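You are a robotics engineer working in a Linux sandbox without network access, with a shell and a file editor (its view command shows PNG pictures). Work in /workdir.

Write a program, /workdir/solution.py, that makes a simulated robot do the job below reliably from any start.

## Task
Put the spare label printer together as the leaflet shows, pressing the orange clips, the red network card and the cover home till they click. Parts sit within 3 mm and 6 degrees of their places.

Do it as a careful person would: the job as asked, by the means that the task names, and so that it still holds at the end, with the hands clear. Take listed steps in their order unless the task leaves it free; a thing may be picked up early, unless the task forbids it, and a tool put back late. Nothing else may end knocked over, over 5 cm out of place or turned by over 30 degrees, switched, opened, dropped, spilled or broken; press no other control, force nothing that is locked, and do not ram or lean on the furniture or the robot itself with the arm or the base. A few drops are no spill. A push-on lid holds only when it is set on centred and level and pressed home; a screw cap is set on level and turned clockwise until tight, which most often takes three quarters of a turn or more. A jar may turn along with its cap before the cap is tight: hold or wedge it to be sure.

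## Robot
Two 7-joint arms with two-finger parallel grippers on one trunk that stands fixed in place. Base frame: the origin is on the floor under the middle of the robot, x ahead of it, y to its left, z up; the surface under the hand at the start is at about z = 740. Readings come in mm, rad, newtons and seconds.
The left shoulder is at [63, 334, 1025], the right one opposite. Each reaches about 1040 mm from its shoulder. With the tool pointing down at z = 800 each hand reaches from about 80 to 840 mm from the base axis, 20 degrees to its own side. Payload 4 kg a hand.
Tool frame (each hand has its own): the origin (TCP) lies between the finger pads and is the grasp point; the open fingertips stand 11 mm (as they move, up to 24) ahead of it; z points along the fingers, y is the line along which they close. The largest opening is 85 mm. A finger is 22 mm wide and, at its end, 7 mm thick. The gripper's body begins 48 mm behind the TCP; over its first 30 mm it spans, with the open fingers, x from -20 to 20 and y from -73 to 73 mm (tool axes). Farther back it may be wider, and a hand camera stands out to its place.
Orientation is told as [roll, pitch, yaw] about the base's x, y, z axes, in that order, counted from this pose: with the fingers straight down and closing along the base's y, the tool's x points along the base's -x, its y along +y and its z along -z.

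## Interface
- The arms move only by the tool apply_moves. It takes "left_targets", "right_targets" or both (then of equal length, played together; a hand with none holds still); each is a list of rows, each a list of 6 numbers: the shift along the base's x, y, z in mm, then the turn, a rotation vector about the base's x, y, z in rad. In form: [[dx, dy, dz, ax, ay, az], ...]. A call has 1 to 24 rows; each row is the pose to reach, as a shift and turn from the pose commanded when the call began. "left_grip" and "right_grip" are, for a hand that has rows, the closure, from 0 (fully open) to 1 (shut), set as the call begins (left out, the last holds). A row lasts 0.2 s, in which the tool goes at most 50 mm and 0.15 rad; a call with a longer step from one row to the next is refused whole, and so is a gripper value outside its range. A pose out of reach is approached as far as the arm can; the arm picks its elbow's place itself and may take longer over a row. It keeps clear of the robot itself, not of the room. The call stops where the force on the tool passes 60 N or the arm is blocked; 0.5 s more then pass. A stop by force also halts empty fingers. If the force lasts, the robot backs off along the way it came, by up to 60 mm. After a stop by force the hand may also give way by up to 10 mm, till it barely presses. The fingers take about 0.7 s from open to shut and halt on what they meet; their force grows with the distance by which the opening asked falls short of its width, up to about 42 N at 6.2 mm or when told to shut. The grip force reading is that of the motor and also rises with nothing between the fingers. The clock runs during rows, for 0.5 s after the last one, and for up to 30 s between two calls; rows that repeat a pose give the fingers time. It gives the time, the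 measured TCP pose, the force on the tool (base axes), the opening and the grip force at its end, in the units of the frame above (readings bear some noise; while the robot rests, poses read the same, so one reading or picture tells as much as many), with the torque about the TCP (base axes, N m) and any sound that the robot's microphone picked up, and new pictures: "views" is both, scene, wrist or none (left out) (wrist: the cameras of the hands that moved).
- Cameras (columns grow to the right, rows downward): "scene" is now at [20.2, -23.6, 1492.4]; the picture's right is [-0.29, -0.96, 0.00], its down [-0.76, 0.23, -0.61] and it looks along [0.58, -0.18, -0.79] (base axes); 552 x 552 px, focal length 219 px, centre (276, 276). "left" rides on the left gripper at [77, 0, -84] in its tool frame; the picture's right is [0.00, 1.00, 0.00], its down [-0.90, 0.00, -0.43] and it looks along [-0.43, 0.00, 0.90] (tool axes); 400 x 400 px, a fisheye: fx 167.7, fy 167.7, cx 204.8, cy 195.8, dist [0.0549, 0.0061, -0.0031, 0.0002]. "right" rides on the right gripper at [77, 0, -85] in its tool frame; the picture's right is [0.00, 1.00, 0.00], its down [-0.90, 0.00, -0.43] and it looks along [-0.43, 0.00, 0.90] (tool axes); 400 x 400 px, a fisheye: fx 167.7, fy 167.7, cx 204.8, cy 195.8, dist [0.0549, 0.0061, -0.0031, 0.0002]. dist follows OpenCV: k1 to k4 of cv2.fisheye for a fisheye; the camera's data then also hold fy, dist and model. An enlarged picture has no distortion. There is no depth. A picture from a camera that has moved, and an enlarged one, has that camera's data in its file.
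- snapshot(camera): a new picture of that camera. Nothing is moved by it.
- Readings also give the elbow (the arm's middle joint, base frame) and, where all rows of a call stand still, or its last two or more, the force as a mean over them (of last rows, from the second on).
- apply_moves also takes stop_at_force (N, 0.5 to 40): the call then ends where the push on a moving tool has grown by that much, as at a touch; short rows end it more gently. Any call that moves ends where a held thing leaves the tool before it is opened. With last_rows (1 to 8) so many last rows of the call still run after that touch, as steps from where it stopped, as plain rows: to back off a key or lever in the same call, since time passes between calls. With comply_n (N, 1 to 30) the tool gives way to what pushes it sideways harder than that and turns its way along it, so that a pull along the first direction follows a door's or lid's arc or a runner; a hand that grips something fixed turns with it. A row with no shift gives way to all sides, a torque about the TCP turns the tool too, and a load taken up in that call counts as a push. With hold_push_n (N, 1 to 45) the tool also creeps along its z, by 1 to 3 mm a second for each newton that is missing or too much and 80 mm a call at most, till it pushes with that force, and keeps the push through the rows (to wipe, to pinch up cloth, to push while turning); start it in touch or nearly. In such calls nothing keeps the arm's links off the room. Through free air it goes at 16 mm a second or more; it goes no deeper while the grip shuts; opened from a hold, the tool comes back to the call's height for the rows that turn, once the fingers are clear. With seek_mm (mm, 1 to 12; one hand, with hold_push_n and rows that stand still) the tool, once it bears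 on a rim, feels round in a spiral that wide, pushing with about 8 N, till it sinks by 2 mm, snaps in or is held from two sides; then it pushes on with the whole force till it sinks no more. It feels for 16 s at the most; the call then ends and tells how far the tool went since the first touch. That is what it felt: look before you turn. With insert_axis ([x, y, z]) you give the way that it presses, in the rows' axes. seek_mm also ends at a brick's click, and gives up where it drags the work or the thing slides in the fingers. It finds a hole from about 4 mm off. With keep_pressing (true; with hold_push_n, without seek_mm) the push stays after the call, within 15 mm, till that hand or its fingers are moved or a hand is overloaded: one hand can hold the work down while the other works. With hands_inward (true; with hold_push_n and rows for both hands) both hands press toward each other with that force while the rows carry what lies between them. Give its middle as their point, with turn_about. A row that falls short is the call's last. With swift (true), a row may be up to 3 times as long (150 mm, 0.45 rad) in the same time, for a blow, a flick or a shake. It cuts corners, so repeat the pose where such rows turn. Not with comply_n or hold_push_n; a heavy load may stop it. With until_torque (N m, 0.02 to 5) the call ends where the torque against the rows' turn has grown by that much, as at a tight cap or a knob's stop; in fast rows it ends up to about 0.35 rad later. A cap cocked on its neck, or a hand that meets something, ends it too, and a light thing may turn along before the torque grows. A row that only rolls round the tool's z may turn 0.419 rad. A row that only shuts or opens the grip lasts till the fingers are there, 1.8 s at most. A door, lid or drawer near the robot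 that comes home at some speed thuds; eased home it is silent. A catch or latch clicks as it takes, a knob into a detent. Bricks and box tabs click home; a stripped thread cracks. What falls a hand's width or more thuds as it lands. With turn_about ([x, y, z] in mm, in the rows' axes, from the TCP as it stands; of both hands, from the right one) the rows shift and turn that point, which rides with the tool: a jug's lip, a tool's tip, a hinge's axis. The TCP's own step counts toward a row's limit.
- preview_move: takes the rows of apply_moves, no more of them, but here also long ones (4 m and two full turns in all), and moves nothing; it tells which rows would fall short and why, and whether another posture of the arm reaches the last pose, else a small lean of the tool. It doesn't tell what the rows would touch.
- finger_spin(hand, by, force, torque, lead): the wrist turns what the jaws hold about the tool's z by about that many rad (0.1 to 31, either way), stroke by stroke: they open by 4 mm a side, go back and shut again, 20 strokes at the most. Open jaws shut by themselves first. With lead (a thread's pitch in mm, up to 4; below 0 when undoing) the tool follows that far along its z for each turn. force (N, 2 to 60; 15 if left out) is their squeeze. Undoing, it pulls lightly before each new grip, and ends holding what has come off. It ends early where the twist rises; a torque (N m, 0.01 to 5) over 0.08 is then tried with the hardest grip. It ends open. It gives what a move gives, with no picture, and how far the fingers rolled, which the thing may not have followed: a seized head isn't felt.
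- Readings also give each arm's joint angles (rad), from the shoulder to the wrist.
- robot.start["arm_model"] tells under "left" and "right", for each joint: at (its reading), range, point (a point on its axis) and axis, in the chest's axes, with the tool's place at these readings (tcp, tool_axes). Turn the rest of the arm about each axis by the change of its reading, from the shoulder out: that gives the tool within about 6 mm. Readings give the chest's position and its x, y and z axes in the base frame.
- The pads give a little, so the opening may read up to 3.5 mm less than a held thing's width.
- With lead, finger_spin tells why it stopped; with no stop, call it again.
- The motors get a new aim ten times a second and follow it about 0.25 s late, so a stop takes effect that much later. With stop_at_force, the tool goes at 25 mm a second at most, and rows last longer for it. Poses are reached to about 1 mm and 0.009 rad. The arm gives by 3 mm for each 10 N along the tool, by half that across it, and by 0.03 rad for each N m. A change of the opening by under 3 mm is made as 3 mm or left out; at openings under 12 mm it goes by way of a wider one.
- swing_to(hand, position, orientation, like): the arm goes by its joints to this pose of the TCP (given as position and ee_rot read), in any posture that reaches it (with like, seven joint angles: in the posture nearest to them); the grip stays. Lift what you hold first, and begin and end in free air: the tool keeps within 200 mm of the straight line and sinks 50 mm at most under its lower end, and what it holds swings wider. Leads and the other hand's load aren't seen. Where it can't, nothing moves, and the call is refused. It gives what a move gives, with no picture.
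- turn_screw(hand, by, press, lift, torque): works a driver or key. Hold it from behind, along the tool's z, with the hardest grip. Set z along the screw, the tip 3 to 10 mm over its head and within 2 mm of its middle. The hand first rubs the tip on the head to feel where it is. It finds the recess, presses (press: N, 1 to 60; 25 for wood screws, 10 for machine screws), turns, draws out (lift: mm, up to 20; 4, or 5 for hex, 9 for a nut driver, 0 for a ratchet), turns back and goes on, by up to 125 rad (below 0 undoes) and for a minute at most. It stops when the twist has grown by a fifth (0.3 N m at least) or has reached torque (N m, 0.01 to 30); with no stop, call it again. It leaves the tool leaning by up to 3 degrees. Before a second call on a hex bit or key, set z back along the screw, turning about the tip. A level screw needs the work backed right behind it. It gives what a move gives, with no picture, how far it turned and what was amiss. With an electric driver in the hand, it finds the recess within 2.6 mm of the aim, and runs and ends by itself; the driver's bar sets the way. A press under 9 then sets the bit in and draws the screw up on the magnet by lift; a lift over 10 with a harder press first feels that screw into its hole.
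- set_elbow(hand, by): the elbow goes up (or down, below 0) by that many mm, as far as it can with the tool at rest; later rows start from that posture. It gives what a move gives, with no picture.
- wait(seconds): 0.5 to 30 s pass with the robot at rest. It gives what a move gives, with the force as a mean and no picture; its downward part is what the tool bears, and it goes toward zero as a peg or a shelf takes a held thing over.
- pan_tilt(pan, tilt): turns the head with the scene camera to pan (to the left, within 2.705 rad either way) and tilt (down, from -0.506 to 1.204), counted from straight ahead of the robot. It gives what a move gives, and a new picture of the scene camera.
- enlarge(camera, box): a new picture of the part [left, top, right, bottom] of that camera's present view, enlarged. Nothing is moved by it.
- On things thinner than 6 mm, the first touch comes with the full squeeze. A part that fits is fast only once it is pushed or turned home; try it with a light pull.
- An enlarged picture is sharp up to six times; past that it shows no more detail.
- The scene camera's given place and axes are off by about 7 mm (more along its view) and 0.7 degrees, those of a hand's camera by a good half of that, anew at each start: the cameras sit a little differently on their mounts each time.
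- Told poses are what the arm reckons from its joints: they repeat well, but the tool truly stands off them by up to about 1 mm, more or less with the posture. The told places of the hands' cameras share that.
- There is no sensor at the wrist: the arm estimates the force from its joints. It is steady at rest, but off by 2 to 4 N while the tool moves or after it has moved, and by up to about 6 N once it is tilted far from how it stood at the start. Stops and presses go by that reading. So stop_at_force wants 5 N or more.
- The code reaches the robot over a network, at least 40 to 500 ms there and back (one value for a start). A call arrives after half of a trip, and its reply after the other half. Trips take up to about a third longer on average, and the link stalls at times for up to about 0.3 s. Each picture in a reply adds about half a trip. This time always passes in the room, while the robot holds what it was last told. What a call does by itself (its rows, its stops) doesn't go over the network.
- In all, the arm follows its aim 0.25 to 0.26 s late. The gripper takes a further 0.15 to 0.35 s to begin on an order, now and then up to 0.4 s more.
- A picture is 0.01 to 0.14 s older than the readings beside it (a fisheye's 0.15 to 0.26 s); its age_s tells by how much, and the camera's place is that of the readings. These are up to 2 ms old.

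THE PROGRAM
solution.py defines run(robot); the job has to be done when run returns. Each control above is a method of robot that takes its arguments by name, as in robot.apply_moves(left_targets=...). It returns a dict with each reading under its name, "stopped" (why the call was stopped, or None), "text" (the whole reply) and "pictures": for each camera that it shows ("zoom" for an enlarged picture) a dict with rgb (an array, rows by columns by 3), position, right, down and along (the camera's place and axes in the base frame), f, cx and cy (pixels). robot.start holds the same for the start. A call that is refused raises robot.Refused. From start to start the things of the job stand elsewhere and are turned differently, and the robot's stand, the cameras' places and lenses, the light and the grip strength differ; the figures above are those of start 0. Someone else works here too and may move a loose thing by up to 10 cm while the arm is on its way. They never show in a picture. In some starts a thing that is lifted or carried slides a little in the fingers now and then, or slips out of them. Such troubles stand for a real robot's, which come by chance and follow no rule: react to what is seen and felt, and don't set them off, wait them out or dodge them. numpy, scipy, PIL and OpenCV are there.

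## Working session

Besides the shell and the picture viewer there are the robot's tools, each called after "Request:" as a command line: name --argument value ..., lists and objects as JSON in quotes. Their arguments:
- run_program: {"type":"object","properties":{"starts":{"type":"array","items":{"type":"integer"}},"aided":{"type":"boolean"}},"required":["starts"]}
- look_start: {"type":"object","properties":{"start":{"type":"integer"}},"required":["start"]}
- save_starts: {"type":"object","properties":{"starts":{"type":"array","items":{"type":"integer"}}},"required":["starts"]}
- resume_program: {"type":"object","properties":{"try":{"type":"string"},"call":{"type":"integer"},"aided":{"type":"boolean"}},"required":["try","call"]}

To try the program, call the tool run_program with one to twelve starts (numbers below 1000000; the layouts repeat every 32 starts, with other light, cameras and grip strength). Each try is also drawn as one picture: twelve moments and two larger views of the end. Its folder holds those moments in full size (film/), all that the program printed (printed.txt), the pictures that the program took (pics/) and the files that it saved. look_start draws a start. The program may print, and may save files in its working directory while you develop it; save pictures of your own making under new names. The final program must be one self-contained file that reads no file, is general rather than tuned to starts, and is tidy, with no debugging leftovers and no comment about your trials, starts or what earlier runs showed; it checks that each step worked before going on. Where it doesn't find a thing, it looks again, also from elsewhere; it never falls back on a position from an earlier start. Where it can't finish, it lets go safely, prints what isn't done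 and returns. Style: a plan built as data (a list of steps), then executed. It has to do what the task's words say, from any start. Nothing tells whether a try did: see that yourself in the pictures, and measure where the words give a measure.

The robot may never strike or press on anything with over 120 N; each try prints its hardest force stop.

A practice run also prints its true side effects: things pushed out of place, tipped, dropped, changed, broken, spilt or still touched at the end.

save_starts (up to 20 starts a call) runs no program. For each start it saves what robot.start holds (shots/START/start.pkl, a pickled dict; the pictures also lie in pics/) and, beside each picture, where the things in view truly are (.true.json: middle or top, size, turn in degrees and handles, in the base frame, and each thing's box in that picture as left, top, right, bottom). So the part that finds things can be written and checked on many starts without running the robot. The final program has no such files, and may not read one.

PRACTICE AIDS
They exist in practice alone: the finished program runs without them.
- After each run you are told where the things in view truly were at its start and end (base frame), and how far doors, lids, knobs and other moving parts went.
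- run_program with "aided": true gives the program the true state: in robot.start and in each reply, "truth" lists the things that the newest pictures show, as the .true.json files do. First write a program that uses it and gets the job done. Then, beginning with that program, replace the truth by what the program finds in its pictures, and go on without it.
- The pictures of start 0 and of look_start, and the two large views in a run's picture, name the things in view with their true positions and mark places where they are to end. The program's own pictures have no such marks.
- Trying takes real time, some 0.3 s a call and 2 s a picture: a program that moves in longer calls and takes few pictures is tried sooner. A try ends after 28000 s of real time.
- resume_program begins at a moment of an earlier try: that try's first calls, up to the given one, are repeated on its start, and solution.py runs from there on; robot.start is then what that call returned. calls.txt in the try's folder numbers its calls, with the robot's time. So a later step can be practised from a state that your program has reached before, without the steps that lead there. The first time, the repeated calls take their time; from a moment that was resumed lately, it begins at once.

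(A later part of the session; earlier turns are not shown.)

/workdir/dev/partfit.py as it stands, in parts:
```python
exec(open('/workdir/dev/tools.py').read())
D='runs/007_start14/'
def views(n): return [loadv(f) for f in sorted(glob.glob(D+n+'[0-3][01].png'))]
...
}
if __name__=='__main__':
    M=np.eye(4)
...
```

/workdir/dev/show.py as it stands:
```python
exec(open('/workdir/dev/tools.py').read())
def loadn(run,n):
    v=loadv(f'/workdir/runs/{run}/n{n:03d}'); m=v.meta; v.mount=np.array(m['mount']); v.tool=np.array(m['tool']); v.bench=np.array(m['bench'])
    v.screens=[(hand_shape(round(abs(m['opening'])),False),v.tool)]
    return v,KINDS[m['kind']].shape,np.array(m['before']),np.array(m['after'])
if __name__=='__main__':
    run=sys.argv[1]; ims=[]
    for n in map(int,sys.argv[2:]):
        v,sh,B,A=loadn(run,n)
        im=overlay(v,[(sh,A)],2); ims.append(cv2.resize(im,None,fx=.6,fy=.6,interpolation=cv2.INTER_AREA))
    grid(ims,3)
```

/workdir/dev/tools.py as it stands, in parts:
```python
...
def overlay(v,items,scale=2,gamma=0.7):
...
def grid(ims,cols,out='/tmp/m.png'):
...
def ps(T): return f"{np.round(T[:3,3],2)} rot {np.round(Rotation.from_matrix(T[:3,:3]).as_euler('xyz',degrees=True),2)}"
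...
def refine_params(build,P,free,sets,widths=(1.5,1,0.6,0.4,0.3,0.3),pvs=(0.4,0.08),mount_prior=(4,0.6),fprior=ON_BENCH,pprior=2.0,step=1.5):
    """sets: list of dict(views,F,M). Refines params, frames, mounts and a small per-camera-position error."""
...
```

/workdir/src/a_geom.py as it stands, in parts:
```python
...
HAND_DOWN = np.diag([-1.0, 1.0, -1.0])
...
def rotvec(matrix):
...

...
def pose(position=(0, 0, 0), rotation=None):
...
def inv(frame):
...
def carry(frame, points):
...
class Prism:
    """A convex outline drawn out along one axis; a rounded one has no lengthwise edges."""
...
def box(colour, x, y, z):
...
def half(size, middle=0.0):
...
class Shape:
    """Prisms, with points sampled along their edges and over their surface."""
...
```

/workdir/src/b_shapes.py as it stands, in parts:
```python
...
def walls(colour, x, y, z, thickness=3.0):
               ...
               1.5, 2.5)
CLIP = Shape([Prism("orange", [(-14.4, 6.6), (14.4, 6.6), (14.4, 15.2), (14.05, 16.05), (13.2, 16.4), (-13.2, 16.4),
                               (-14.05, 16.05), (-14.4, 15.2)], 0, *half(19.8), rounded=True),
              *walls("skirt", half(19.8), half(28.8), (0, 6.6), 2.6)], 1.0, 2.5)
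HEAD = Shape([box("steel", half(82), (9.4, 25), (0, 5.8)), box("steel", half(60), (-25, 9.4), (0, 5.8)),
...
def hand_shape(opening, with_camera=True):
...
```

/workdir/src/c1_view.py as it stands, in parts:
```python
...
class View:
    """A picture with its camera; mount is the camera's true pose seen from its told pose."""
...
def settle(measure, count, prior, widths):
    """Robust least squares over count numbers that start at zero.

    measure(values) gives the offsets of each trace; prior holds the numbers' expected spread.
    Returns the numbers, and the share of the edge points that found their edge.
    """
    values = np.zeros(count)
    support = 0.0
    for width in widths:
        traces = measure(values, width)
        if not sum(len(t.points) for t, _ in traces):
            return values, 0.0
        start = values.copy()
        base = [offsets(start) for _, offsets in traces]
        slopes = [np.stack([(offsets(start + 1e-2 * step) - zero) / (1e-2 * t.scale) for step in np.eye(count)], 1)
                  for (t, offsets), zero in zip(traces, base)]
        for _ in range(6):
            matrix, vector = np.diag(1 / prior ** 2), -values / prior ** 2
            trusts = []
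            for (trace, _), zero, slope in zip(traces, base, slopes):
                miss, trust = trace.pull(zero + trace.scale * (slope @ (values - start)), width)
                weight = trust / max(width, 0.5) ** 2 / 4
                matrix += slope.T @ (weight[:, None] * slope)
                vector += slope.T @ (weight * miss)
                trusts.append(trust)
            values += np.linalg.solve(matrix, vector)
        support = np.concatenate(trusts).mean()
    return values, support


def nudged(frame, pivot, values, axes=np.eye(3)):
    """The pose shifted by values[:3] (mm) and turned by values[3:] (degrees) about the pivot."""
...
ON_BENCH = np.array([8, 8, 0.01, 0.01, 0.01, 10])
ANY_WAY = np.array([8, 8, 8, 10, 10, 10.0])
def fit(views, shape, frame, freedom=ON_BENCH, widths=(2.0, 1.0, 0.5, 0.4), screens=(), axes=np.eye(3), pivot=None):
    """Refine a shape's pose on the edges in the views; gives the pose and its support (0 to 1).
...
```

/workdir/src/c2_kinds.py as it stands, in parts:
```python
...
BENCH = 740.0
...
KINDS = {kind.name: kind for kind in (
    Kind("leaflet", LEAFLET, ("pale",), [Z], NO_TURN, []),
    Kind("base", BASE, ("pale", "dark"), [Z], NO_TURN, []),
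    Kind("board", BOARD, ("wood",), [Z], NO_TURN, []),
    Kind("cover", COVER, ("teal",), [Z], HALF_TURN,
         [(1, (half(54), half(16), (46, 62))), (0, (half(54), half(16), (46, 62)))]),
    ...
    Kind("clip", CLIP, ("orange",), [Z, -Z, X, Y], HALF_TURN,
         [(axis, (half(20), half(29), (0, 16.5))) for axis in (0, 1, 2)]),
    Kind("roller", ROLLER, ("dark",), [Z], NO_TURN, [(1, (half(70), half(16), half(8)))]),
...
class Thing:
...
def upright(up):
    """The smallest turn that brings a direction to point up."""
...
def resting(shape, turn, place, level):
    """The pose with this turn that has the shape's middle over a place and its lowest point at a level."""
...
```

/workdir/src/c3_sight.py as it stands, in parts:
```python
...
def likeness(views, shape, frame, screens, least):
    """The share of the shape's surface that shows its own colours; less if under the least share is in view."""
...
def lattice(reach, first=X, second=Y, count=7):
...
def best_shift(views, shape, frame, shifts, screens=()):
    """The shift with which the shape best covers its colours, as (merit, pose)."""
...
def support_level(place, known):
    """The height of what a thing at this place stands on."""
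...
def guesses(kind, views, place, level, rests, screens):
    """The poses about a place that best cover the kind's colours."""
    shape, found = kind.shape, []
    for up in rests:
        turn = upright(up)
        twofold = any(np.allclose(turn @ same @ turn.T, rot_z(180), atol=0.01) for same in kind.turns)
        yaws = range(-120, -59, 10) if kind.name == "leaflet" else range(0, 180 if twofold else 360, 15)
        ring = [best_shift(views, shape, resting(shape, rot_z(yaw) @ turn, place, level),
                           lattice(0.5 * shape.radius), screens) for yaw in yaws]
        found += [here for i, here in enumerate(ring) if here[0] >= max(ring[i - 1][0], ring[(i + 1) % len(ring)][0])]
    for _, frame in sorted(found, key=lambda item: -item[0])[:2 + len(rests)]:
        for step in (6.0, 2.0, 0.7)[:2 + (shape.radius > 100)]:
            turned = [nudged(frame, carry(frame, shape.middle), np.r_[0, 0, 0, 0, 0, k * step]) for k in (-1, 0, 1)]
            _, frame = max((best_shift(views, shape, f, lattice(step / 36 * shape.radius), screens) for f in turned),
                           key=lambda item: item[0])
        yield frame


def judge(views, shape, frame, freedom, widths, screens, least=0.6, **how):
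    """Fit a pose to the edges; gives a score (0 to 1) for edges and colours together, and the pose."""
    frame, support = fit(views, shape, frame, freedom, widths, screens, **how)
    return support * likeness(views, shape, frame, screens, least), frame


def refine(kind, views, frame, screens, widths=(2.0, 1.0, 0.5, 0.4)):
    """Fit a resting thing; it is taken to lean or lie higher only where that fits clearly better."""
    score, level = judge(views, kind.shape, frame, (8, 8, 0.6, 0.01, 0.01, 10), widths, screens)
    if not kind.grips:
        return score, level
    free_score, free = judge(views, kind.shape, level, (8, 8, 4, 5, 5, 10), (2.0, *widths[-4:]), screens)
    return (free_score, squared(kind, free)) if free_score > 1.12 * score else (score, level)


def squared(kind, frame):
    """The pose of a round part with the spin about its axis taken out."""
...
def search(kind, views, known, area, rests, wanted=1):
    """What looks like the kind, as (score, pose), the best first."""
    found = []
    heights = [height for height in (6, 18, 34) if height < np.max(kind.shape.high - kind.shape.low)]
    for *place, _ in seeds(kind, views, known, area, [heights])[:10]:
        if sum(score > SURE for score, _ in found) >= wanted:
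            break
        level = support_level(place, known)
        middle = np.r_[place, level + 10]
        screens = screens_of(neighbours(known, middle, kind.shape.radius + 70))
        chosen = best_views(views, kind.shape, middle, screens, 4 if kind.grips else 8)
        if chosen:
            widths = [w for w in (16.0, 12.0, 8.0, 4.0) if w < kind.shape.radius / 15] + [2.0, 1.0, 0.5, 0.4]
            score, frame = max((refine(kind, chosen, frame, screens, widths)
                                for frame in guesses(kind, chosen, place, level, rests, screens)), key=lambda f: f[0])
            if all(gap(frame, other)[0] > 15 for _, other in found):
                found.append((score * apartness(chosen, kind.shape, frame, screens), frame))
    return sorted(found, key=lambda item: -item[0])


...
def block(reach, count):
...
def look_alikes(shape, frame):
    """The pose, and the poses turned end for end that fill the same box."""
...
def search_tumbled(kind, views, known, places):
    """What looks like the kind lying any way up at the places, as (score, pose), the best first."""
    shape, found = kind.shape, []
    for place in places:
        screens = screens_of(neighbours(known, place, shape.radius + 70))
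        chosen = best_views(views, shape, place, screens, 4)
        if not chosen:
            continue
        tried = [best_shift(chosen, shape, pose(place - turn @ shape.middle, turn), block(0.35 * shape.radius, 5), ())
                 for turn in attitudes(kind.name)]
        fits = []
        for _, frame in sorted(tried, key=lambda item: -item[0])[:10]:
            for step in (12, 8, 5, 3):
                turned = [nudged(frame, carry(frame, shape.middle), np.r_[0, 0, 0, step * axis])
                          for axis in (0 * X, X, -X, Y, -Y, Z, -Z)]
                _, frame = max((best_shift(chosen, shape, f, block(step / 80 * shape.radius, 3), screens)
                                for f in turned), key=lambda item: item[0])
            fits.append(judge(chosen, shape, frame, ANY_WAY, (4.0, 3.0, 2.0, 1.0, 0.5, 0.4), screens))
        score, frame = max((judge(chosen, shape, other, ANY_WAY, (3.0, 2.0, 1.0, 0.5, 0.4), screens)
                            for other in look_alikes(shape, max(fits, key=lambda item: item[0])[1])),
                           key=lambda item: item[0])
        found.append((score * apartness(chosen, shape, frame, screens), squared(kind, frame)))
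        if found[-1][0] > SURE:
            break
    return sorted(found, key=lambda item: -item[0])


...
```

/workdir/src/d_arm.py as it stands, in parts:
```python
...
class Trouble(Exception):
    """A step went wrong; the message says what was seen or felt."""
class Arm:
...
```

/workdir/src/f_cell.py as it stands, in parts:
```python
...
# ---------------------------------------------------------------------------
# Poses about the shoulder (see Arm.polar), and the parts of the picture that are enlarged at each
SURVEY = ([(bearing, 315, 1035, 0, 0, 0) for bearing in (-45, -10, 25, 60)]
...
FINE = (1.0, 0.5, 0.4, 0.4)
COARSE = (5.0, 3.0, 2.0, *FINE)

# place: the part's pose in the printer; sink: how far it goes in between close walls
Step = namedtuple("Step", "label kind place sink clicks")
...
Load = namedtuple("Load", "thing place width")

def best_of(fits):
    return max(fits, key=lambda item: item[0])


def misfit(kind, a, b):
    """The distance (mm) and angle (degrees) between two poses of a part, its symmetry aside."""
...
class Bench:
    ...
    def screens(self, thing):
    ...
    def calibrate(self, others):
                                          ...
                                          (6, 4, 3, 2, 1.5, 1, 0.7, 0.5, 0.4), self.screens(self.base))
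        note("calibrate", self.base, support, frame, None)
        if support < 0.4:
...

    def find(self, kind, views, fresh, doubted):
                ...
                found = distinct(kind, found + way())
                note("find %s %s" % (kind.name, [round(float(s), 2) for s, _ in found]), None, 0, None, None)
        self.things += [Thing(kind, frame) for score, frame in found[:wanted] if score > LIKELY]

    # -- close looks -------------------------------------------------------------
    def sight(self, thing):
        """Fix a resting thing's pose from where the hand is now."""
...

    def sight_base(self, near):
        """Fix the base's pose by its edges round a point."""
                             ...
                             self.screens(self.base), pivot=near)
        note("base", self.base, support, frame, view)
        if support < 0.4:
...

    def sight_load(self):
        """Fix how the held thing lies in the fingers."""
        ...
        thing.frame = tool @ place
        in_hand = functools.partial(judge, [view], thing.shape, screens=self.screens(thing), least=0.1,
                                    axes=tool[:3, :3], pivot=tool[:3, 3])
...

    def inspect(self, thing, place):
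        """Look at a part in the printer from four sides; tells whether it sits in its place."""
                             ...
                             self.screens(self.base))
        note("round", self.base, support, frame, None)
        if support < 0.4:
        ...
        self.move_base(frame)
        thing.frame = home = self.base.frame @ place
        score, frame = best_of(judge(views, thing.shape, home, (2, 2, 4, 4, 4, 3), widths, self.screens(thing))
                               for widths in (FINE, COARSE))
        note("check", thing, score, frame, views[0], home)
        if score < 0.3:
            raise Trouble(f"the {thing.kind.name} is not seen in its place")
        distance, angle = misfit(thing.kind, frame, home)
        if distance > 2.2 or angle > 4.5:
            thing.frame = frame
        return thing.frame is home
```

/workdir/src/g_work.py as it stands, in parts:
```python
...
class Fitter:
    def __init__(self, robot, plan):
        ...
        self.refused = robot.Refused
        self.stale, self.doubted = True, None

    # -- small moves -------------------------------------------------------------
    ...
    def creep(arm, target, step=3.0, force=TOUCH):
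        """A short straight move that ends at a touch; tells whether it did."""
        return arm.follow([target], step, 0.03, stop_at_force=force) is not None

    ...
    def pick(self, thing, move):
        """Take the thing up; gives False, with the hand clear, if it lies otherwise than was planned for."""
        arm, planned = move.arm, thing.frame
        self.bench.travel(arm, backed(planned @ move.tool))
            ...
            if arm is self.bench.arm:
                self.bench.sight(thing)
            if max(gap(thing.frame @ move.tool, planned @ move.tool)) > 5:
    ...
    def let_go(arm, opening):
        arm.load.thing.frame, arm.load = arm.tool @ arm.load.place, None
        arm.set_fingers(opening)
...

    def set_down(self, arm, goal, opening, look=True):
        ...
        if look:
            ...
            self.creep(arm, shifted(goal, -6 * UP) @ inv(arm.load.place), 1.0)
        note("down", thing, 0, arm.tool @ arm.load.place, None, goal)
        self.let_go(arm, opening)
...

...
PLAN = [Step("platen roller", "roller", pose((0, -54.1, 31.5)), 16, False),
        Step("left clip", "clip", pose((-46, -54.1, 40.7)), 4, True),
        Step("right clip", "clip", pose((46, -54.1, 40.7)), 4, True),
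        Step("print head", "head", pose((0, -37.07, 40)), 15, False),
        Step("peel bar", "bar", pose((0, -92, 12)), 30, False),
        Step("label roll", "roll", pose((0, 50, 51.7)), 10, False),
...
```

View /tmp/m.png

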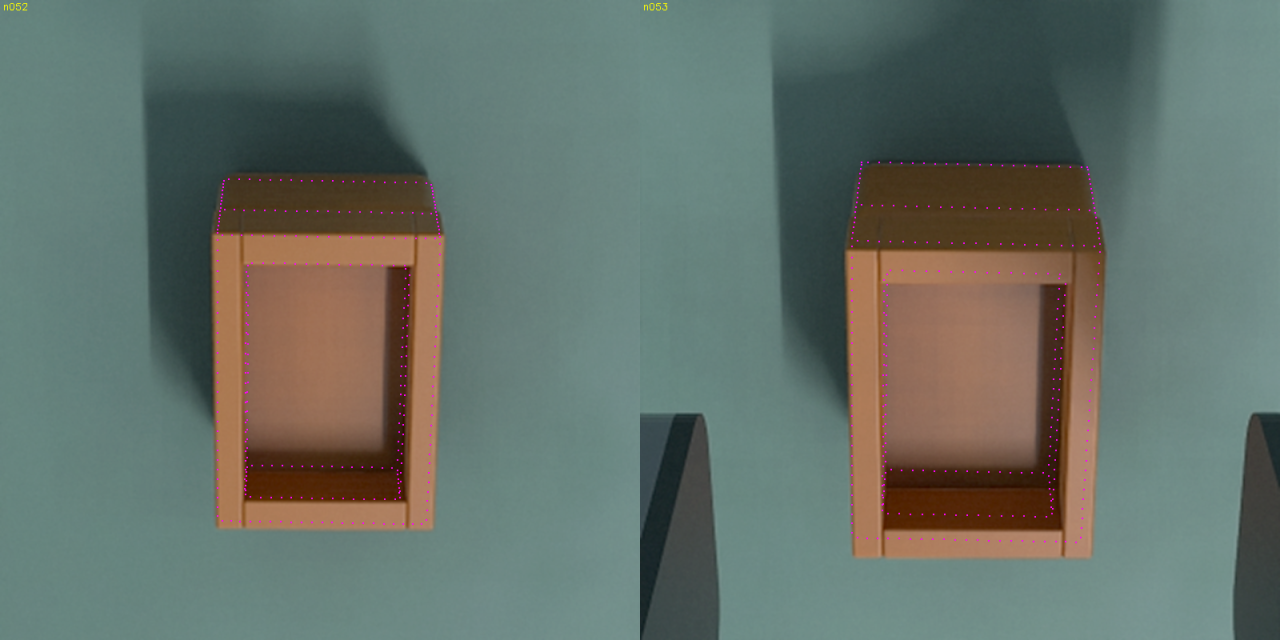

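```bash
cd /workdir; export OMP_NUM_THREADS=1 OPENBLAS_NUM_THREADS=1; cat > /tmp/a.py <<'E'
__name__='x'
exec(open('/workdir/dev/show.py').read())
def build(P):
    L,H,r=P['L']/2,P['H'],1.2
    return [Prism("orange", [(-L, P['Hs']), (L, P['Hs']), (L, H-r), (L-.35, H-.35), (L-r, H), (-L+r, H),(-L+.35, H-.35), (-L, H-r)], 0, *half(P['W']), rounded=True),
              *walls("skirt", half(P['Ws']), half(P['Ls']), (0, P['Hs']), P['t'])]
sets=[]
for run,ns,flip in (('017_start0',(12,13),0),('017_start0',(23,24),0),('017_start0',(52,53),1),('017_start0',(55,56),1),('017_start2',(15,16),0),('017_start2',(26,27),0),('017_start2',(12,13),0)):
    V=[loadn(run,n) for n in ns]; F=V[-1][3]; sh=V[0][1]
    if flip: F=look_alikes(sh,F)[1]
    c=carry(F,sh.middle); e=V[-1][0].eye; c=e+(c-e)*(748.2-e[2])/(c[2]-e[2])
    if flip: c=c+[0,1.5,0]
    F=resting(sh,F[:3,:3],c,740)
    F,s=fit([v[0] for v in V],sh,F,ON_BENCH,COARSE); print(s)
    sets.append(dict(views=[v[0] for v in V],F=F,M=V[0][0].mount,fprior=np.array([2,2,.4,.01,.01,2])))
P=dict(L=28.8,W=19.8,H=16.4,Hs=6.6,Ws=19.9,Ls=28.9,t=2.6)
P=refine_params(build,P,list(P),sets,mount_prior=(0.05,0.02),pvs=(0.15,0.03),step=1.0,widths=(1,.6,.4,.3,.2,.2))
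S=Shape(build(P),1,3)
grid([cv2.resize(overlay(s['views'][1],[(S,s['F'])],2),None,fx=.6,fy=.6,interpolation=cv2.INTER_AREA) for s in sets[1:4]],3)
def build(P):
    w,H,r=P['Ws']/2,P['H'],1.8
    return [box("dark", half(P['L']), half(P['W']), (P['z0'], P['Hs'])),
             Prism("steel", [(-w, P['Hs']), (w, P['Hs']), (w, H-r), (w-.55, H-.5), (w-r, H), (-w+r, H),
                             (-w+.55, H-.5), (-w, H-r)], 0, *half(P['Ls']), rounded=True)]
P=dict(L=87.8,W=9.9,z0=.6,Hs=22.4,H=28,Ws=9.9,Ls=87.2)
sets=[]
import glob
for run in ('015_start1','016_start1','017_start2'):
    ns=[int(f[-8:-5]) for f in sorted(glob.glob(f'runs/{run}/n*.json')) if json.load(open(f))['kind']=='bar' and json.load(open(f))['what']=='sight'][:2]
    if not ns: continue
    V=[loadn(run,n) for n in ns]; F=V[-1][3]; print(run,ns,ps(F))
    sets.append(dict(views=[v[0] for v in V],F=F,M=V[0][0].mount,fprior=np.array([2,2,.4,.01,.01,2])))
P=refine_params(build,P,list(P),sets,mount_prior=(0.05,0.02),pvs=(0.15,0.03),step=1.0,widths=(1.5,1,.6,.4,.3,.2,.2))
E
python3 /tmp/a.py
```

```text
0.8440737998649925
0.7692997557687813
0.6510328773597152
0.6403781453259585
0.8432621656063669
0.7980566510468264
0.8156333126429385
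1 support 0.912
0.6 support 0.895
0.4 support 0.869
0.3 support 0.836
0.2 support 0.764
0.2 support 0.766
L=29.40, W=19.92, H=16.81, Hs=6.81, Ws=20.23, Ls=29.23, t=2.44
[ 391.2  -300.28  740.45] rot [-0.    0.   78.34] | [-0.11  0.54  0.25] rot [0.01 0.32 0.05] | err rms [0.05 0.02 0.   0.   0.01 0.  ]
[ 666.71 -424.25  740.25] rot [-0.    0.   47.17] | [-0.11  0.54  0.24] rot [0.   0.31 0.05] | err rms [0.   0.08 0.01 0.01 0.   0.  ]
[ 500.6  -521.64  757.47] rot [180.    -0.     0.79] | [-0.19  0.86  0.32] rot [0.09 0.33 0.02] | err rms [0.06 0.04 0.01 0.01 0.01 0.  ]
[ 500.52 -521.42  757.52] rot [180.    -0.     0.83] | [-0.05  0.81  0.14] rot [0.04 0.33 0.01] | err rms [0.06 0.02 0.01 0.   0.01 0.  ]
[ 517.77 -392.46  739.28] rot [ 0.   -0.   71.81] | [-3.44 -2.32  6.98] rot [ 0.18  0.3  -0.39] | err rms [0.   0.04 0.   0.   0.   0.  ]
[ 748.04 -286.18  739.62] rot [ -0.     0.   157.11] | [-3.44 -2.32  6.99] rot [ 0.18  0.3  -0.39] | err rms [0.04 0.01 0.01 0.   0.   0.  ]
[ 576.92 -412.    739.82] rot [ 0.   -0.   71.85] | [-3.17 -2.72  6.91] rot [ 0.1   0.23 -0.36] | err rms [0.02 0.06 0.   0.01 0.   0.  ]
015_start1 [43, 44] [466.91  25.64 740.33] rot [ 0.    0.   90.57]
016_start1 [44, 45] [467.76  25.86 740.09] rot [ 0.    0.   90.62]
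017_start2 [47, 48] [431.34 -47.95 744.28] rot [ 0.   -0.   28.67]
1.5 support 0.87
1 support 0.846
0.6 support 0.791
0.4 support 0.753
0.3 support 0.744
0.2 support 0.684
0.2 support 0.674
L=86.97(+-0.8), W=8.65, z0=0.22(+-1.3), Hs=22.47(+-1.0), H=27.40(+-0.9), Ws=8.98, Ls=86.78(+-0.6)
[467.29  26.21 741.05] rot [ 0.    0.   90.47] | [ 3.35  0.88 -0.68] rot [0.15 0.1  0.25] | err rms [0.08 0.05 0.01 0.01 0.01 0.  ]
[468.19  26.23 740.74] rot [ 0.    0.   90.51] | [3.35 1.5  0.03] rot [0.14 0.12 0.21] | err rms [0.04 0.02 0.   0.   0.01 0.  ]
[431.54 -48.49 742.88] rot [ 0.   -0.   28.65] | [-3.44 -2.32  6.97] rot [ 0.18  0.3  -0.39] | err rms [0.02 0.02 0.01 0.   0.   0.  ]
```

View /tmp/m.png

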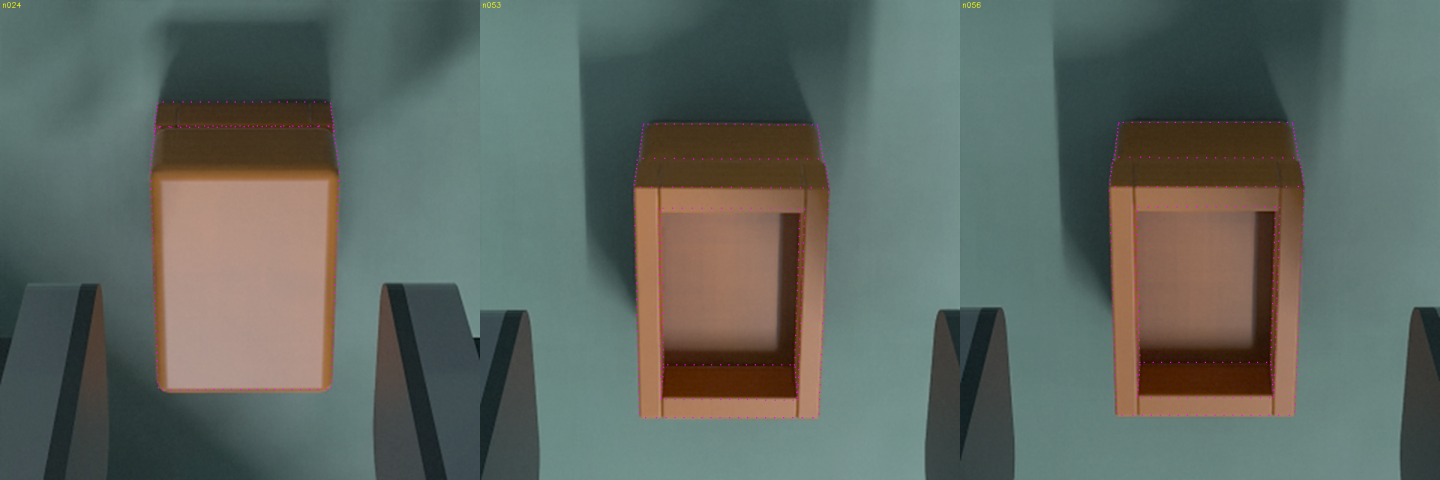

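```bash
cd /workdir; cp -r src /tmp/src_bak1; python3 - <<'E'
import re
def sub(f,a,b,c=1):
    s=open(f).read(); assert a in s,(f,a); open(f,'w').write(s.replace(a,b,c))
sub('src/b_shapes.py','''CLIP = Shape([Prism("orange", [(-14.4, 6.6), (14.4, 6.6), (14.4, 15.2), (14.05, 16.05), (13.2, 16.4), (-13.2, 16.4),
                               (-14.05, 16.05), (-14.4, 15.2)], 0, *half(19.8), rounded=True),
              *walls("skirt", half(19.8), half(28.8), (0, 6.6), 2.6)], 1.0, 2.5)''',
'''CLIP = Shape([Prism("orange", [(-14.6, 6.8), (14.6, 6.8), (14.6, 15.7), (14.25, 16.55), (13.4, 16.9), (-13.4, 16.9),
                               (-14.25, 16.55), (-14.6, 15.7)], 0, *half(19.9), rounded=True),
              *walls("skirt", half(20.2), half(29.2), (0, 6.8), 2.45)], 1.0, 2.5)''')
sub('src/c2_kinds.py','(half(20), half(29), (0, 16.5))','(half(20), half(29), (0, 17))')
sub('src/c1_view.py','support = np.concatenate(trusts).mean()','support = sum(map(np.sum, trusts)) / (sum(map(len, trusts)) + 8)')
sub('src/c3_sight.py','''def judge(views, shape, frame, freedom, widths, screens, least=0.6, **how):
    """Fit a pose to the edges; gives a score (0 to 1) for edges and colours together, and the pose."""
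    frame, support = fit(views, shape, frame, freedom, widths, screens, **how)
    return support * likeness(views, shape, frame, screens, least), frame


def refine(kind, views, frame, screens, widths=(2.0, 1.0, 0.5, 0.4)):
    """Fit a resting thing; it is taken to lean or lie higher only where that fits clearly better."""
    score, level = judge(views, kind.shape, frame, (8, 8, 0.6, 0.01, 0.01, 10), widths, screens)
    if not kind.grips:
        return score, level
    free_score, free = judge(views, kind.shape, level, (8, 8, 4, 5, 5, 10), (2.0, *widths[-4:]), screens)
    return (free_score, squared(kind, free)) if free_score > 1.12 * score else (score, level)
''','''def judge(views, shape, frame, freedom, widths, screens, least=0.6, leeway=0.0, **how):
    """Fit a pose to the edges; gives a score (0 to 1) for edges and colours together, and the pose.

    The leeway is the share of the score that is kept where a sheen washes out all colour.
    """
    frame, support = fit(views, shape, frame, freedom, widths, screens, **how)
    return support * (leeway + (1 - leeway) * likeness(views, shape, frame, screens, least)), frame


def best_of(fits):
    return max(fits, key=lambda item: item[0])


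def lying(level):
    """The freedom of a thing that rests at this level; ribs and walls may raise it, the bench top doesn't."""
    return ON_BENCH + np.r_[0, 0, 0.6 * (level > BENCH), 0, 0, 0]


def laid_flat(kind, frame, level):
    """The nearest pose in which the thing rests at the level."""
    ups = [turn @ up for up in kind.rests for turn in kind.turns]
    turn = upright(frame[:3, :3] @ max(ups, key=lambda up: frame[2, :3] @ up)) @ frame[:3, :3]
    return resting(kind.shape, turn, carry(frame, kind.shape.middle), level)
''')
sub('src/c3_sight.py','''            score, frame = max((refine(kind, chosen, frame, screens, widths)
                                for frame in guesses(kind, chosen, place, level, rests, screens)), key=lambda f: f[0])
''','''            score, frame = best_of(judge(chosen, kind.shape, frame, lying(level), widths, screens)
                                   for frame in guesses(kind, chosen, place, level, rests, screens))
''')
sub('src/c3_sight.py','''            _, frame = max((best_shift(views, shape, f, lattice(step / 36 * shape.radius), screens) for f in turned),
                           key=lambda item: item[0])
''','''            _, frame = best_of(best_shift(views, shape, f, lattice(step / 36 * shape.radius), screens) for f in turned)
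''')
sub('src/c3_sight.py','''                _, frame = max((best_shift(chosen, shape, f, block(step / 80 * shape.radius, 3), screens)
                                for f in turned), key=lambda item: item[0])
''','''                _, frame = best_of(best_shift(chosen, shape, f, block(step / 80 * shape.radius, 3), screens)
                                   for f in turned)
''')
sub('src/c3_sight.py','''        score, frame = max((judge(chosen, shape, other, ANY_WAY, (3.0, 2.0, 1.0, 0.5, 0.4), screens)
                            for other in look_alikes(shape, max(fits, key=lambda item: item[0])[1])),
                           key=lambda item: item[0])
''','''        score, frame = best_of(judge(chosen, shape, other, ANY_WAY, (3.0, 2.0, 1.0, 0.5, 0.4), screens)
                               for other in look_alikes(shape, best_of(fits)[1]))
''')
sub('src/f_cell.py','''def best_of(fits):
    return max(fits, key=lambda item: item[0])


''','')
s=open('src/f_cell.py').read()
i=s.index('    def sight(self, thing):'); j=s.index('    def sight_base')
s=s[:i]+'''    def sight(self, thing, views):
        """Fix a resting thing's pose from where the hand is now, and from the views taken on its way here."""
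        kind, level = thing.kind, support_level(thing.middle, self.things)
        views.append(self.arm.close_up(carry(thing.frame, thing.shape.corners), 12))
        look = functools.partial(judge, views, thing.shape, screens=self.screens(thing), least=0.3, leeway=0.5)
        score, frame = best_of(look(thing.frame, lying(level), widths) for widths in (FINE, COARSE))
        if score < 0.62:
            free = best_of(look(f, ANY_WAY / 2, COARSE) for f in look_alikes(thing.shape, frame) + [thing.frame])
            flat = look(laid_flat(kind, free[1], level), lying(level), COARSE)
            score, frame = best_of([(score, frame), (flat[0] / 1.1, flat[1]), (free[0] / 1.25, squared(kind, free[1]))])
        note("sight", thing, score, frame)
        if score < 0.38:
            raise Trouble(f"the {kind.name} is not where it was")
        thing.frame = frame

'''+s[j:]
i=s.index('        in_hand = functools.partial'); j=s.index('    def inspect')
s=s[:i]+'''        look = functools.partial(judge, [view], thing.shape, screens=self.screens(thing), least=0.1, leeway=0.5,
                                 axes=tool[:3, :3], pivot=tool[:3, 3])
        kept = best_of(look(thing.frame, (1, 0.5, 0.1, 0.2, 0.7, 0.5), w) for w in (FINE, (2.0, *FINE)))
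        slid = best_of(look(thing.frame, SLIDING, w) for w in (FINE, (2.0, *FINE), COARSE))
        if max(kept[0], slid[0]) < 0.45:
            turned = [nudged(thing.frame, tool[:3, 3], np.r_[0, 0, 0, 0, angle, 0], tool[:3, :3])
                      for angle in range(-60, 61, 10)]
            shifts = lattice(15, tool[:3, 0], tool[:3, 2], 9)
            far = best_of(look(best_shift([view], thing.shape, f, shifts)[1], SLIDING, COARSE) for f in turned)
            slid = best_of([slid, (far[0] / 1.15, far[1])])
        score, frame = best_of([kept, (slid[0] / 1.12, slid[1])])
        note("load %.2f %.2f" % (kept[0], slid[0]), thing, score, frame, tool)
        if score < 0.35:
            raise Trouble(f"the {thing.kind.name} is not seen in the fingers")
        thing.frame, arm.load = frame, arm.load._replace(place=inv(tool) @ frame)

'''+s[j:]
i=s.index('        thing.frame = home =')
s=s[:i]+'''        thing.frame = home = self.base.frame @ place
        look = functools.partial(judge, views, thing.shape, home, screens=self.screens(thing), least=0.2, leeway=0.4)
        score, frame = look((1, 1, 1, 1, 1, 1), FINE)
        other = best_of(look((3, 3, 5, 5, 5, 3), widths) for widths in (FINE, COARSE))
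        note("check %.2f" % other[0], thing, score, frame, home)
        if score < 0.5:
            score, frame = best_of([(score, frame), (other[0] / 1.25, other[1])])
        if score < 0.33:
            raise Trouble(f"the {thing.kind.name} is not seen in its place")
        distance, angle = misfit(thing.kind, frame, home)
        if distance > 2.5 or angle > 5:
            thing.frame = frame
        return thing.frame is home


'''
s=s.replace('''COARSE = (5.0, 3.0, 2.0, *FINE)
''','''COARSE = (5.0, 3.0, 2.0, *FINE)
SLIDING = (5, 0.5, 5, 0.3, 8, 0.5)
''')
s=s.replace('note("calibrate", self.base, support, frame, None)','note("calibrate", self.base, support, frame)').replace('note("base", self.base, support, frame, view)','note("base", self.base, support, frame)').replace('note("round", self.base, support, frame, None)','note("round", self.base, support, frame)').replace(', None, 0, None, None)',', None, 0, None)')
open('src/f_cell.py','w').write(s)
s=open('src/g_work.py').read()
s=s.replace('arm.load.place, None, ','arm.load.place, ').replace('arm, planned = move.arm, thing.frame','arm, planned, views = move.arm, thing.frame, []').replace('self.bench.sight(thing)','self.bench.sight(thing, views)')
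s=s.replace('        self.stale, self.doubted = True, None\n','')
open('src/g_work.py','w').write(s)
E
cat > dev/note.py <<'E'


import pickle as _pickle, time as _time, builtins as _builtins
_cases, _metas, _truths = [0], [], []
def note(what, thing, score, frame, axes=None):
    if thing is None: return print('     ', what)
    ref = thing.frame if axes is None or what.startswith('load') else axes
    R = (ref if axes is None else axes)[:3, :3]
    d = R.T @ (carry(frame, thing.shape.middle) - carry(ref, thing.shape.middle))
    if thing.kind.name == 'roll' or what in ('down',): d = carry(frame, thing.shape.middle) - carry(ref, thing.shape.middle)
    a = np.degrees(R.T @ rotvec(frame[:3, :3] @ ref[:3, :3].T))
    print(f"  {_cases[0]:3d} {what} {thing.kind.name} {score:.2f} d {np.round(d, 1).tolist()} a {np.round(a, 1).tolist()}")


_enlarge0 = Arm.enlarge
def _enlarge(self, frame_box):
    view = _enlarge0(self, frame_box)
    view.serial = len(_metas)
    _metas.append(dict(serial=view.serial, told=view.told, f=view.focal, centre=view.centre, tool=view.tool, opening=self.opening, side=self.side, truth=_truths[-1]))
    return view
Arm.enlarge = _enlarge


def _recorded(name):
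    plain = getattr(Bench, name)
    def method(self, *args):
        state = lambda: [(t.kind.name, t.frame.copy(), t.seated) for t in self.things]
        index = lambda t: self.things.index(t)
        pack = lambda a: ('thing', index(a)) if isinstance(a, Thing) else ('views', [v.serial for v in a]) if isinstance(a, list) else ('plain', a)
        load = self.arm.load and (index(self.arm.load.thing), self.arm.load.place, self.arm.load.width)
        _cases[0] += 1
        first = len(_metas)
        case = dict(n=_cases[0], fn=name, args=[pack(a) for a in args], before=state(), load=load, mount=self.arm.mount, round=[v.serial for v in self.round_views], error=None)
        try:
            return plain(self, *args)
        except Trouble as e:
            case['error'] = str(e)
            raise
        finally:
            case.update(after=state(), views=_metas[first:], bench=self.arm.bench, mount_after=self.arm.mount)
            if name == 'survey':
                case.update(clutter=self.clutter.astype(np.float32), area=self.area)
                print(f'  {_cases[0]:3d} survey:', [(t.kind.name, np.round(t.middle).astype(int).tolist(), np.round(t.frame[2, :3], 2).tolist()) for t in self.things if t.kind.name in args and not t.seated], len(self.things), len(self.clutter))
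            with open('cases.pkl', 'ab') as f: _pickle.dump(case, f)
    setattr(Bench, name, method)
for _name in ('survey', 'sight', 'sight_base', 'sight_load', 'inspect'): _recorded(_name)


class _Spy:
    def __init__(self, robot): self._robot = robot; self.real = 0.0
    def __getattr__(self, name):
        value = getattr(self._robot, name)
        if name in ('start', 'Refused') or not callable(value): return value
        def call(**k):
            t0 = _time.time(); reply = value(**k); self.real += _time.time() - t0
            if name == 'enlarge': _truths.append(reply.get('truth'))
            elif reply.get('heard') or (reply.get('stopped') and 'stop_at_force' not in k): print('      !', name, reply.get('t'), reply.get('heard'), reply.get('stopped'))
            return reply
        return call


_run0 = run
def run(robot):
    lines, show, spy = [], _builtins.print, _Spy(robot)
    t0 = _time.time()
    with open('log.txt', 'w') as log:
        def tee(*a):
            text = ' '.join(map(str, a))
            log.write(text + '\n'); log.flush()
            if not text.startswith('  ') and ' direct ' not in text and ' via ' not in text: lines.append(text[:130])
            if len(lines) > MAX_TROUBLES: lines.append('(cut)'); raise SystemExit
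        _builtins.print = tee
        try:
            _run0(spy)
        except SystemExit:
            pass
        finally:
            _builtins.print = show
            print('\n'.join(lines[-8:]), f'[{_time.time() - t0:.0f} s real, {spy.real:.0f} in calls]')
MAX_TROUBLES = 3
E
cat > dev/show.py <<'E'
exec(open('/workdir/dev/tools.py').read())
def note(*a): pass
class Run:
    def __init__(self,name):
        self.dir=glob.glob(f'/workdir/runs/{name}')[0]; self.cases={}; self.metas={}
        with open(self.dir+'/cases.pkl','rb') as f:
            while True:
                try: c=pickle.load(f)
                except EOFError: break
                self.cases[c['n']]=c
                for m in c['views']: self.metas[m['serial']]=m
        self.files=sorted(glob.glob(self.dir+'/pics/*_zoom.png'),key=lambda f:int(os.path.basename(f).split('_')[0]))
    def view(self,serial,mount,bench):
        m=self.metas[serial]; T=m['told']
        v=View(dict(rgb=np.array(Image.open(self.files[serial]).convert('RGB')),position=T[:3,3],right=T[:3,0],down=T[:3,1],along=T[:3,2],f=m['f'],cx=m['centre'][0]+.5,cy=m['centre'][1]+.5),mount)
        v.tool=m['tool']; v.bench=bench; v.serial=serial; v.truth=m['truth']; v.screens=[(hand_shape(round(m['opening']),False),v.tool)]; v.opening=m['opening']
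        return v
    def setup(self,n):
        c=self.cases[n]; run=self; queue=[m['serial'] for m in c['views']]
        class A:
            mount=c['mount']; bench=c['bench']; load=None; side='right'; taken=[]
            tool=c['views'][0]['tool'] if c['views'] else None
            def enlarge(s,*a): s.taken.append(run.view(queue.pop(0),s.mount,s.bench)); return s.taken[-1]
            close_up=enlarge
            def __getattr__(s,k):
                if k=='lengths': return np.array([420.,400,300])
                if k=='shoulder': return np.array([63.,-334,1025])
                return lambda *a:(np.zeros(6) if k=='polar' else pose((400,-300,1000),HAND_DOWN))
        b=Bench(A(),Counter(s.kind for s in PLAN)); b.travel=lambda *a:None
        for k,f,s in c['before']:
            t=Thing(KINDS[k],f); t.seated=s; b.things.append(t)
            if k=='base': b.base=t
        if c['load']: b.arm.load=Load(b.things[c['load'][0]],*c['load'][1:])
        if c['fn']=='survey': b.round_views=[self.view(s,c['mount'],c['bench']) for s in c['round']]
        sv=[x for x in self.cases.values() if x['fn']=='survey' and x['n']<n]
        if sv: b.clutter=sv[-1]['clutter']; b.area=sv[-1]['area']
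        args=[b.things[a] if t=='thing' else [self.view(s,c['mount'],c['bench']) for s in a] if t=='views' else a for t,a in c['args']]
        return b,args
    def replay(self,n):
        b,args=self.setup(n)
        try: r=getattr(b,self.cases[n]['fn'])(*args)
        except Trouble as e: r=e
        return b,args,r
    def subject(self,n):
        c=self.cases[n]
        return c['args'][0][1] if c['fn'] in('sight','inspect') else c['load'][0] if c['fn']=='sight_load' else [k for k,_,_ in c['before']].index('base')
    def pictures(self,n,which=None,size=.6):
        c=self.cases[n]; out=[]
        for k,m in enumerate(c['views']):
            if which is not None and k not in which and len(c['views'])>1: continue
            v=self.view(m['serial'],c['mount_after'],c['bench']); v.name=f"{n} {c['fn']}"
            things=c['after'] if c['fn']=='survey' else [c['after'][self.subject(n)]]
            im=overlay(v,[(KINDS[k].shape,f) for k,f,_ in things],2); out.append(cv2.resize(im,None,fx=size,fy=size,interpolation=cv2.INTER_AREA))
        return out
if __name__=='__main__':
    r=Run(sys.argv[1]); ims=[]
    for a in sys.argv[2:]:
        n,*w=map(int,a.split('.')); ims+=r.pictures(n,w or None)
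    grid(ims,3 if len(ims)!=4 else 2)
E
dev/mk.sh dev/note.py; sed -n 1,40p /tmp/d.py
```

```text
exec(open('dev/tools.py').read())
def err(kind,F,G):
    if kind.name=='roller': return np.linalg.norm(F[:3,3]-G[:3,3]),np.degrees(np.arccos(np.clip(F[:3,0]@G[:3,0],-1,1)))
    return np.linalg.norm(carry(F,kind.shape.middle)-carry(G,kind.shape.middle)),min(gap(F@pose(rotation=t),G)[1] for t in kind.turns)
for s in map(int,sys.argv[1:]):
    t0=time.time()
    V=dataset(s,'s*'); b=bench_colour(V)
    for v in V: v.bench=b
    A=bench_extent(V); T=fitted(s); known=[]; line=[]
    for kind in KINDS.values():
        n=2 if kind.name in('clip','guide') else 1; t1=time.time()
        found=search(kind,V,known,A,kind.rests[:1],n)
        for k,(sc,F) in enumerate(found):
            e=min([err(kind,F,G) for m,sh,G in T if m==kind.name]+[(999,0)])
            if k<n and sc>LIKELY: known.append(Thing(kind,F)); line.append(f'{kind.name} {sc:.2f}'+(f' !!{e[0]:.0f}/{e[1]:.0f}' if e[0]>2.5 or e[1]>4 else ''))
            elif k<=n: line[-1]+=f' ({sc:.2f})'
    print(s,round(time.time()-t0),'s',', '.join(line),flush=True)
```

Request:
run_program --starts '[0,2]' --aided true

```text
start 0: the program ran to its end; ended at 2034 s after 1024 calls; force stops 0; side effects: spare cover is still touched; picture: runs/018_start0/film.png
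truly, at the start (base frame, mm): spare printer base middle [616.0, -301.0, 767.0], turned -89.0 degrees; platen roller middle [529.0, -85.0, 757.0], turned -5.0 degrees; print head middle [811.0, 19.0, 751.0], turned 132.0 degrees; peel bar middle [398.0, -81.0, 754.0], turned 47.0 degrees; narrow label roll middle [703.0, -102.0, 777.0], turned -5.0 degrees; roll guide middle [661.0, 36.0, 767.0], turned -111.0 degrees; roll guide middle [685.0, 171.0, 767.0], turned -169.0 degrees; battery pack middle [392.0, -430.0, 768.0], turned 36.0 degrees; bearing clip middle [391.0, -300.0, 748.0], turned -101.0 degrees; bearing clip middle [667.0, -425.0, 748.0], turned -133.0 degrees; network card middle [537.0, 105.0, 746.0], turned 92.0 degrees; spare printer cover middle [687.0, -580.0, 771.0], turned 175.0 degrees; thumb nut middle [515.0, 178.0, 748.0], turned 90.0 degrees; thumb nut middle [573.0, 178.0, 748.0], turned 90.0 degrees; thumb nut middle [515.0, 238.0, 748.0], turned 90.0 degrees; thumb nut middle [573.0, 238.0, 748.0], turned 90.0 degrees
truly, at the end (base frame, mm): spare printer base middle [613.0, -304.0, 767.0], turned -89.0 degrees; platen roller middle [559.0, -303.0, 772.0], turned 1.0 degrees; print head middle [576.0, -306.0, 791.0], turned -89.0 degrees; peel bar middle [522.0, -307.0, 766.0], turned -89.0 degrees; narrow label roll middle [663.0, -303.0, 792.0], turned -179.0 degrees; roll guide middle [663.0, -266.0, 779.0], turned 92.0 degrees; roll guide middle [664.0, -339.0, 779.0], turned -88.0 degrees; battery pack middle [665.0, -364.0, 780.0], turned 91.0 degrees; bearing clip middle [558.0, -260.0, 789.0], turned -88.0 degrees; bearing clip middle [560.0, -352.0, 789.0], turned -88.0 degrees; network card middle [661.0, -241.0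, 778.0], turned 92.0 degrees; spare printer cover middle [627.0, -305.0, 861.0], turned -88.0 degrees; parts board middle [629.0, -96.0, 746.0], turned -95.0 degrees; leaflet middle [907.0, -301.0, 873.0], turned -91.0 degrees; thumb nut middle [515.0, 238.0, 748.0], turned 90.0 degrees; guide rail middle [640.0, 355.0, 756.0], turned 0.0 degrees
right clip: the clip does not go in
battery: the battery is not where it was
battery: the battery is not where it was
cover: the printer is not where it was
(cut) [727 s real, 539 in calls]

start 2: the program ran to its end; ended at 963 s after 463 calls; force stops 0; side effects: none; picture: runs/018_start2/film.png
truly, at the start (base frame, mm): spare printer base middle [602.0, -287.0, 767.0], turned -91.0 degrees; platen roller middle [516.0, -99.0, 757.0], turned 1.0 degrees; print head middle [414.0, -326.0, 751.0], turned 7.0 degrees; peel bar middle [430.0, -48.0, 754.0], turned 29.0 degrees; narrow label roll middle [691.0, -99.0, 777.0], turned 1.0 degrees; roll guide middle [376.0, 52.0, 767.0], turned -48.0 degrees; roll guide middle [819.0, -12.0, 767.0], turned -174.0 degrees; battery pack middle [756.0, -446.0, 768.0], turned 106.0 degrees; bearing clip middle [749.0, -286.0, 748.0], turned 157.0 degrees; bearing clip middle [576.0, -412.0, 748.0], turned 72.0 degrees; network card middle [726.0, 59.0, 746.0], turned 106.0 degrees; spare printer cover middle [612.0, -648.0, 771.0], turned -146.0 degrees; thumb nut middle [515.0, 178.0, 748.0], turned 90.0 degrees; thumb nut middle [573.0, 178.0, 748.0], turned 90.0 degrees; thumb nut middle [515.0, 238.0, 748.0], turned 90.0 degrees; parts board middle [617.0, -100.0, 746.0], turned -89.0 degrees
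truly, at the end (base frame, mm): spare printer base middle [599.0, -288.0, 767.0], turned -90.0 degrees; platen roller middle [545.0, -286.0, 772.0], turned 0.0 degrees; print head middle [414.0, -326.0, 751.0], turned 7.0 degrees; peel bar middle [430.0, -48.0, 754.0], turned 29.0 degrees; narrow label roll middle [692.0, -99.0, 777.0], turned -179.0 degrees; roll guide middle [376.0, 52.0, 767.0], turned -48.0 degrees; roll guide middle [819.0, -12.0, 767.0], turned -174.0 degrees; battery pack middle [756.0, -446.0, 768.0], turned 106.0 degrees; bearing clip middle [546.0, -354.0, 784.0], turned -89.0 degrees; bearing clip middle [545.0, -242.0, 789.0], turned 90.0 degrees; network card middle [726.0, 59.0, 746.0], turned 106.0 degrees; spare printer cover middle [612.0, -648.0, 771.0], turned -146.0 degrees; parts board middle [617.0, -100.0, 746.0], turned -89.0 degrees; leaflet middle [919.0, -320.0, 873.0], turned -90.0 degrees; thumb nut middle [515.0, 238.0, 748.0], turned 90.0 degrees; guide rail middle [640.0, 355.0, 756.0], turned 0.0 degrees
right clip: the clip is not seen in its place
right clip: no clip is in view
right clip: no clip is in view
right clip: no clip is in view
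(cut) [431 s real, 246 in calls]
```

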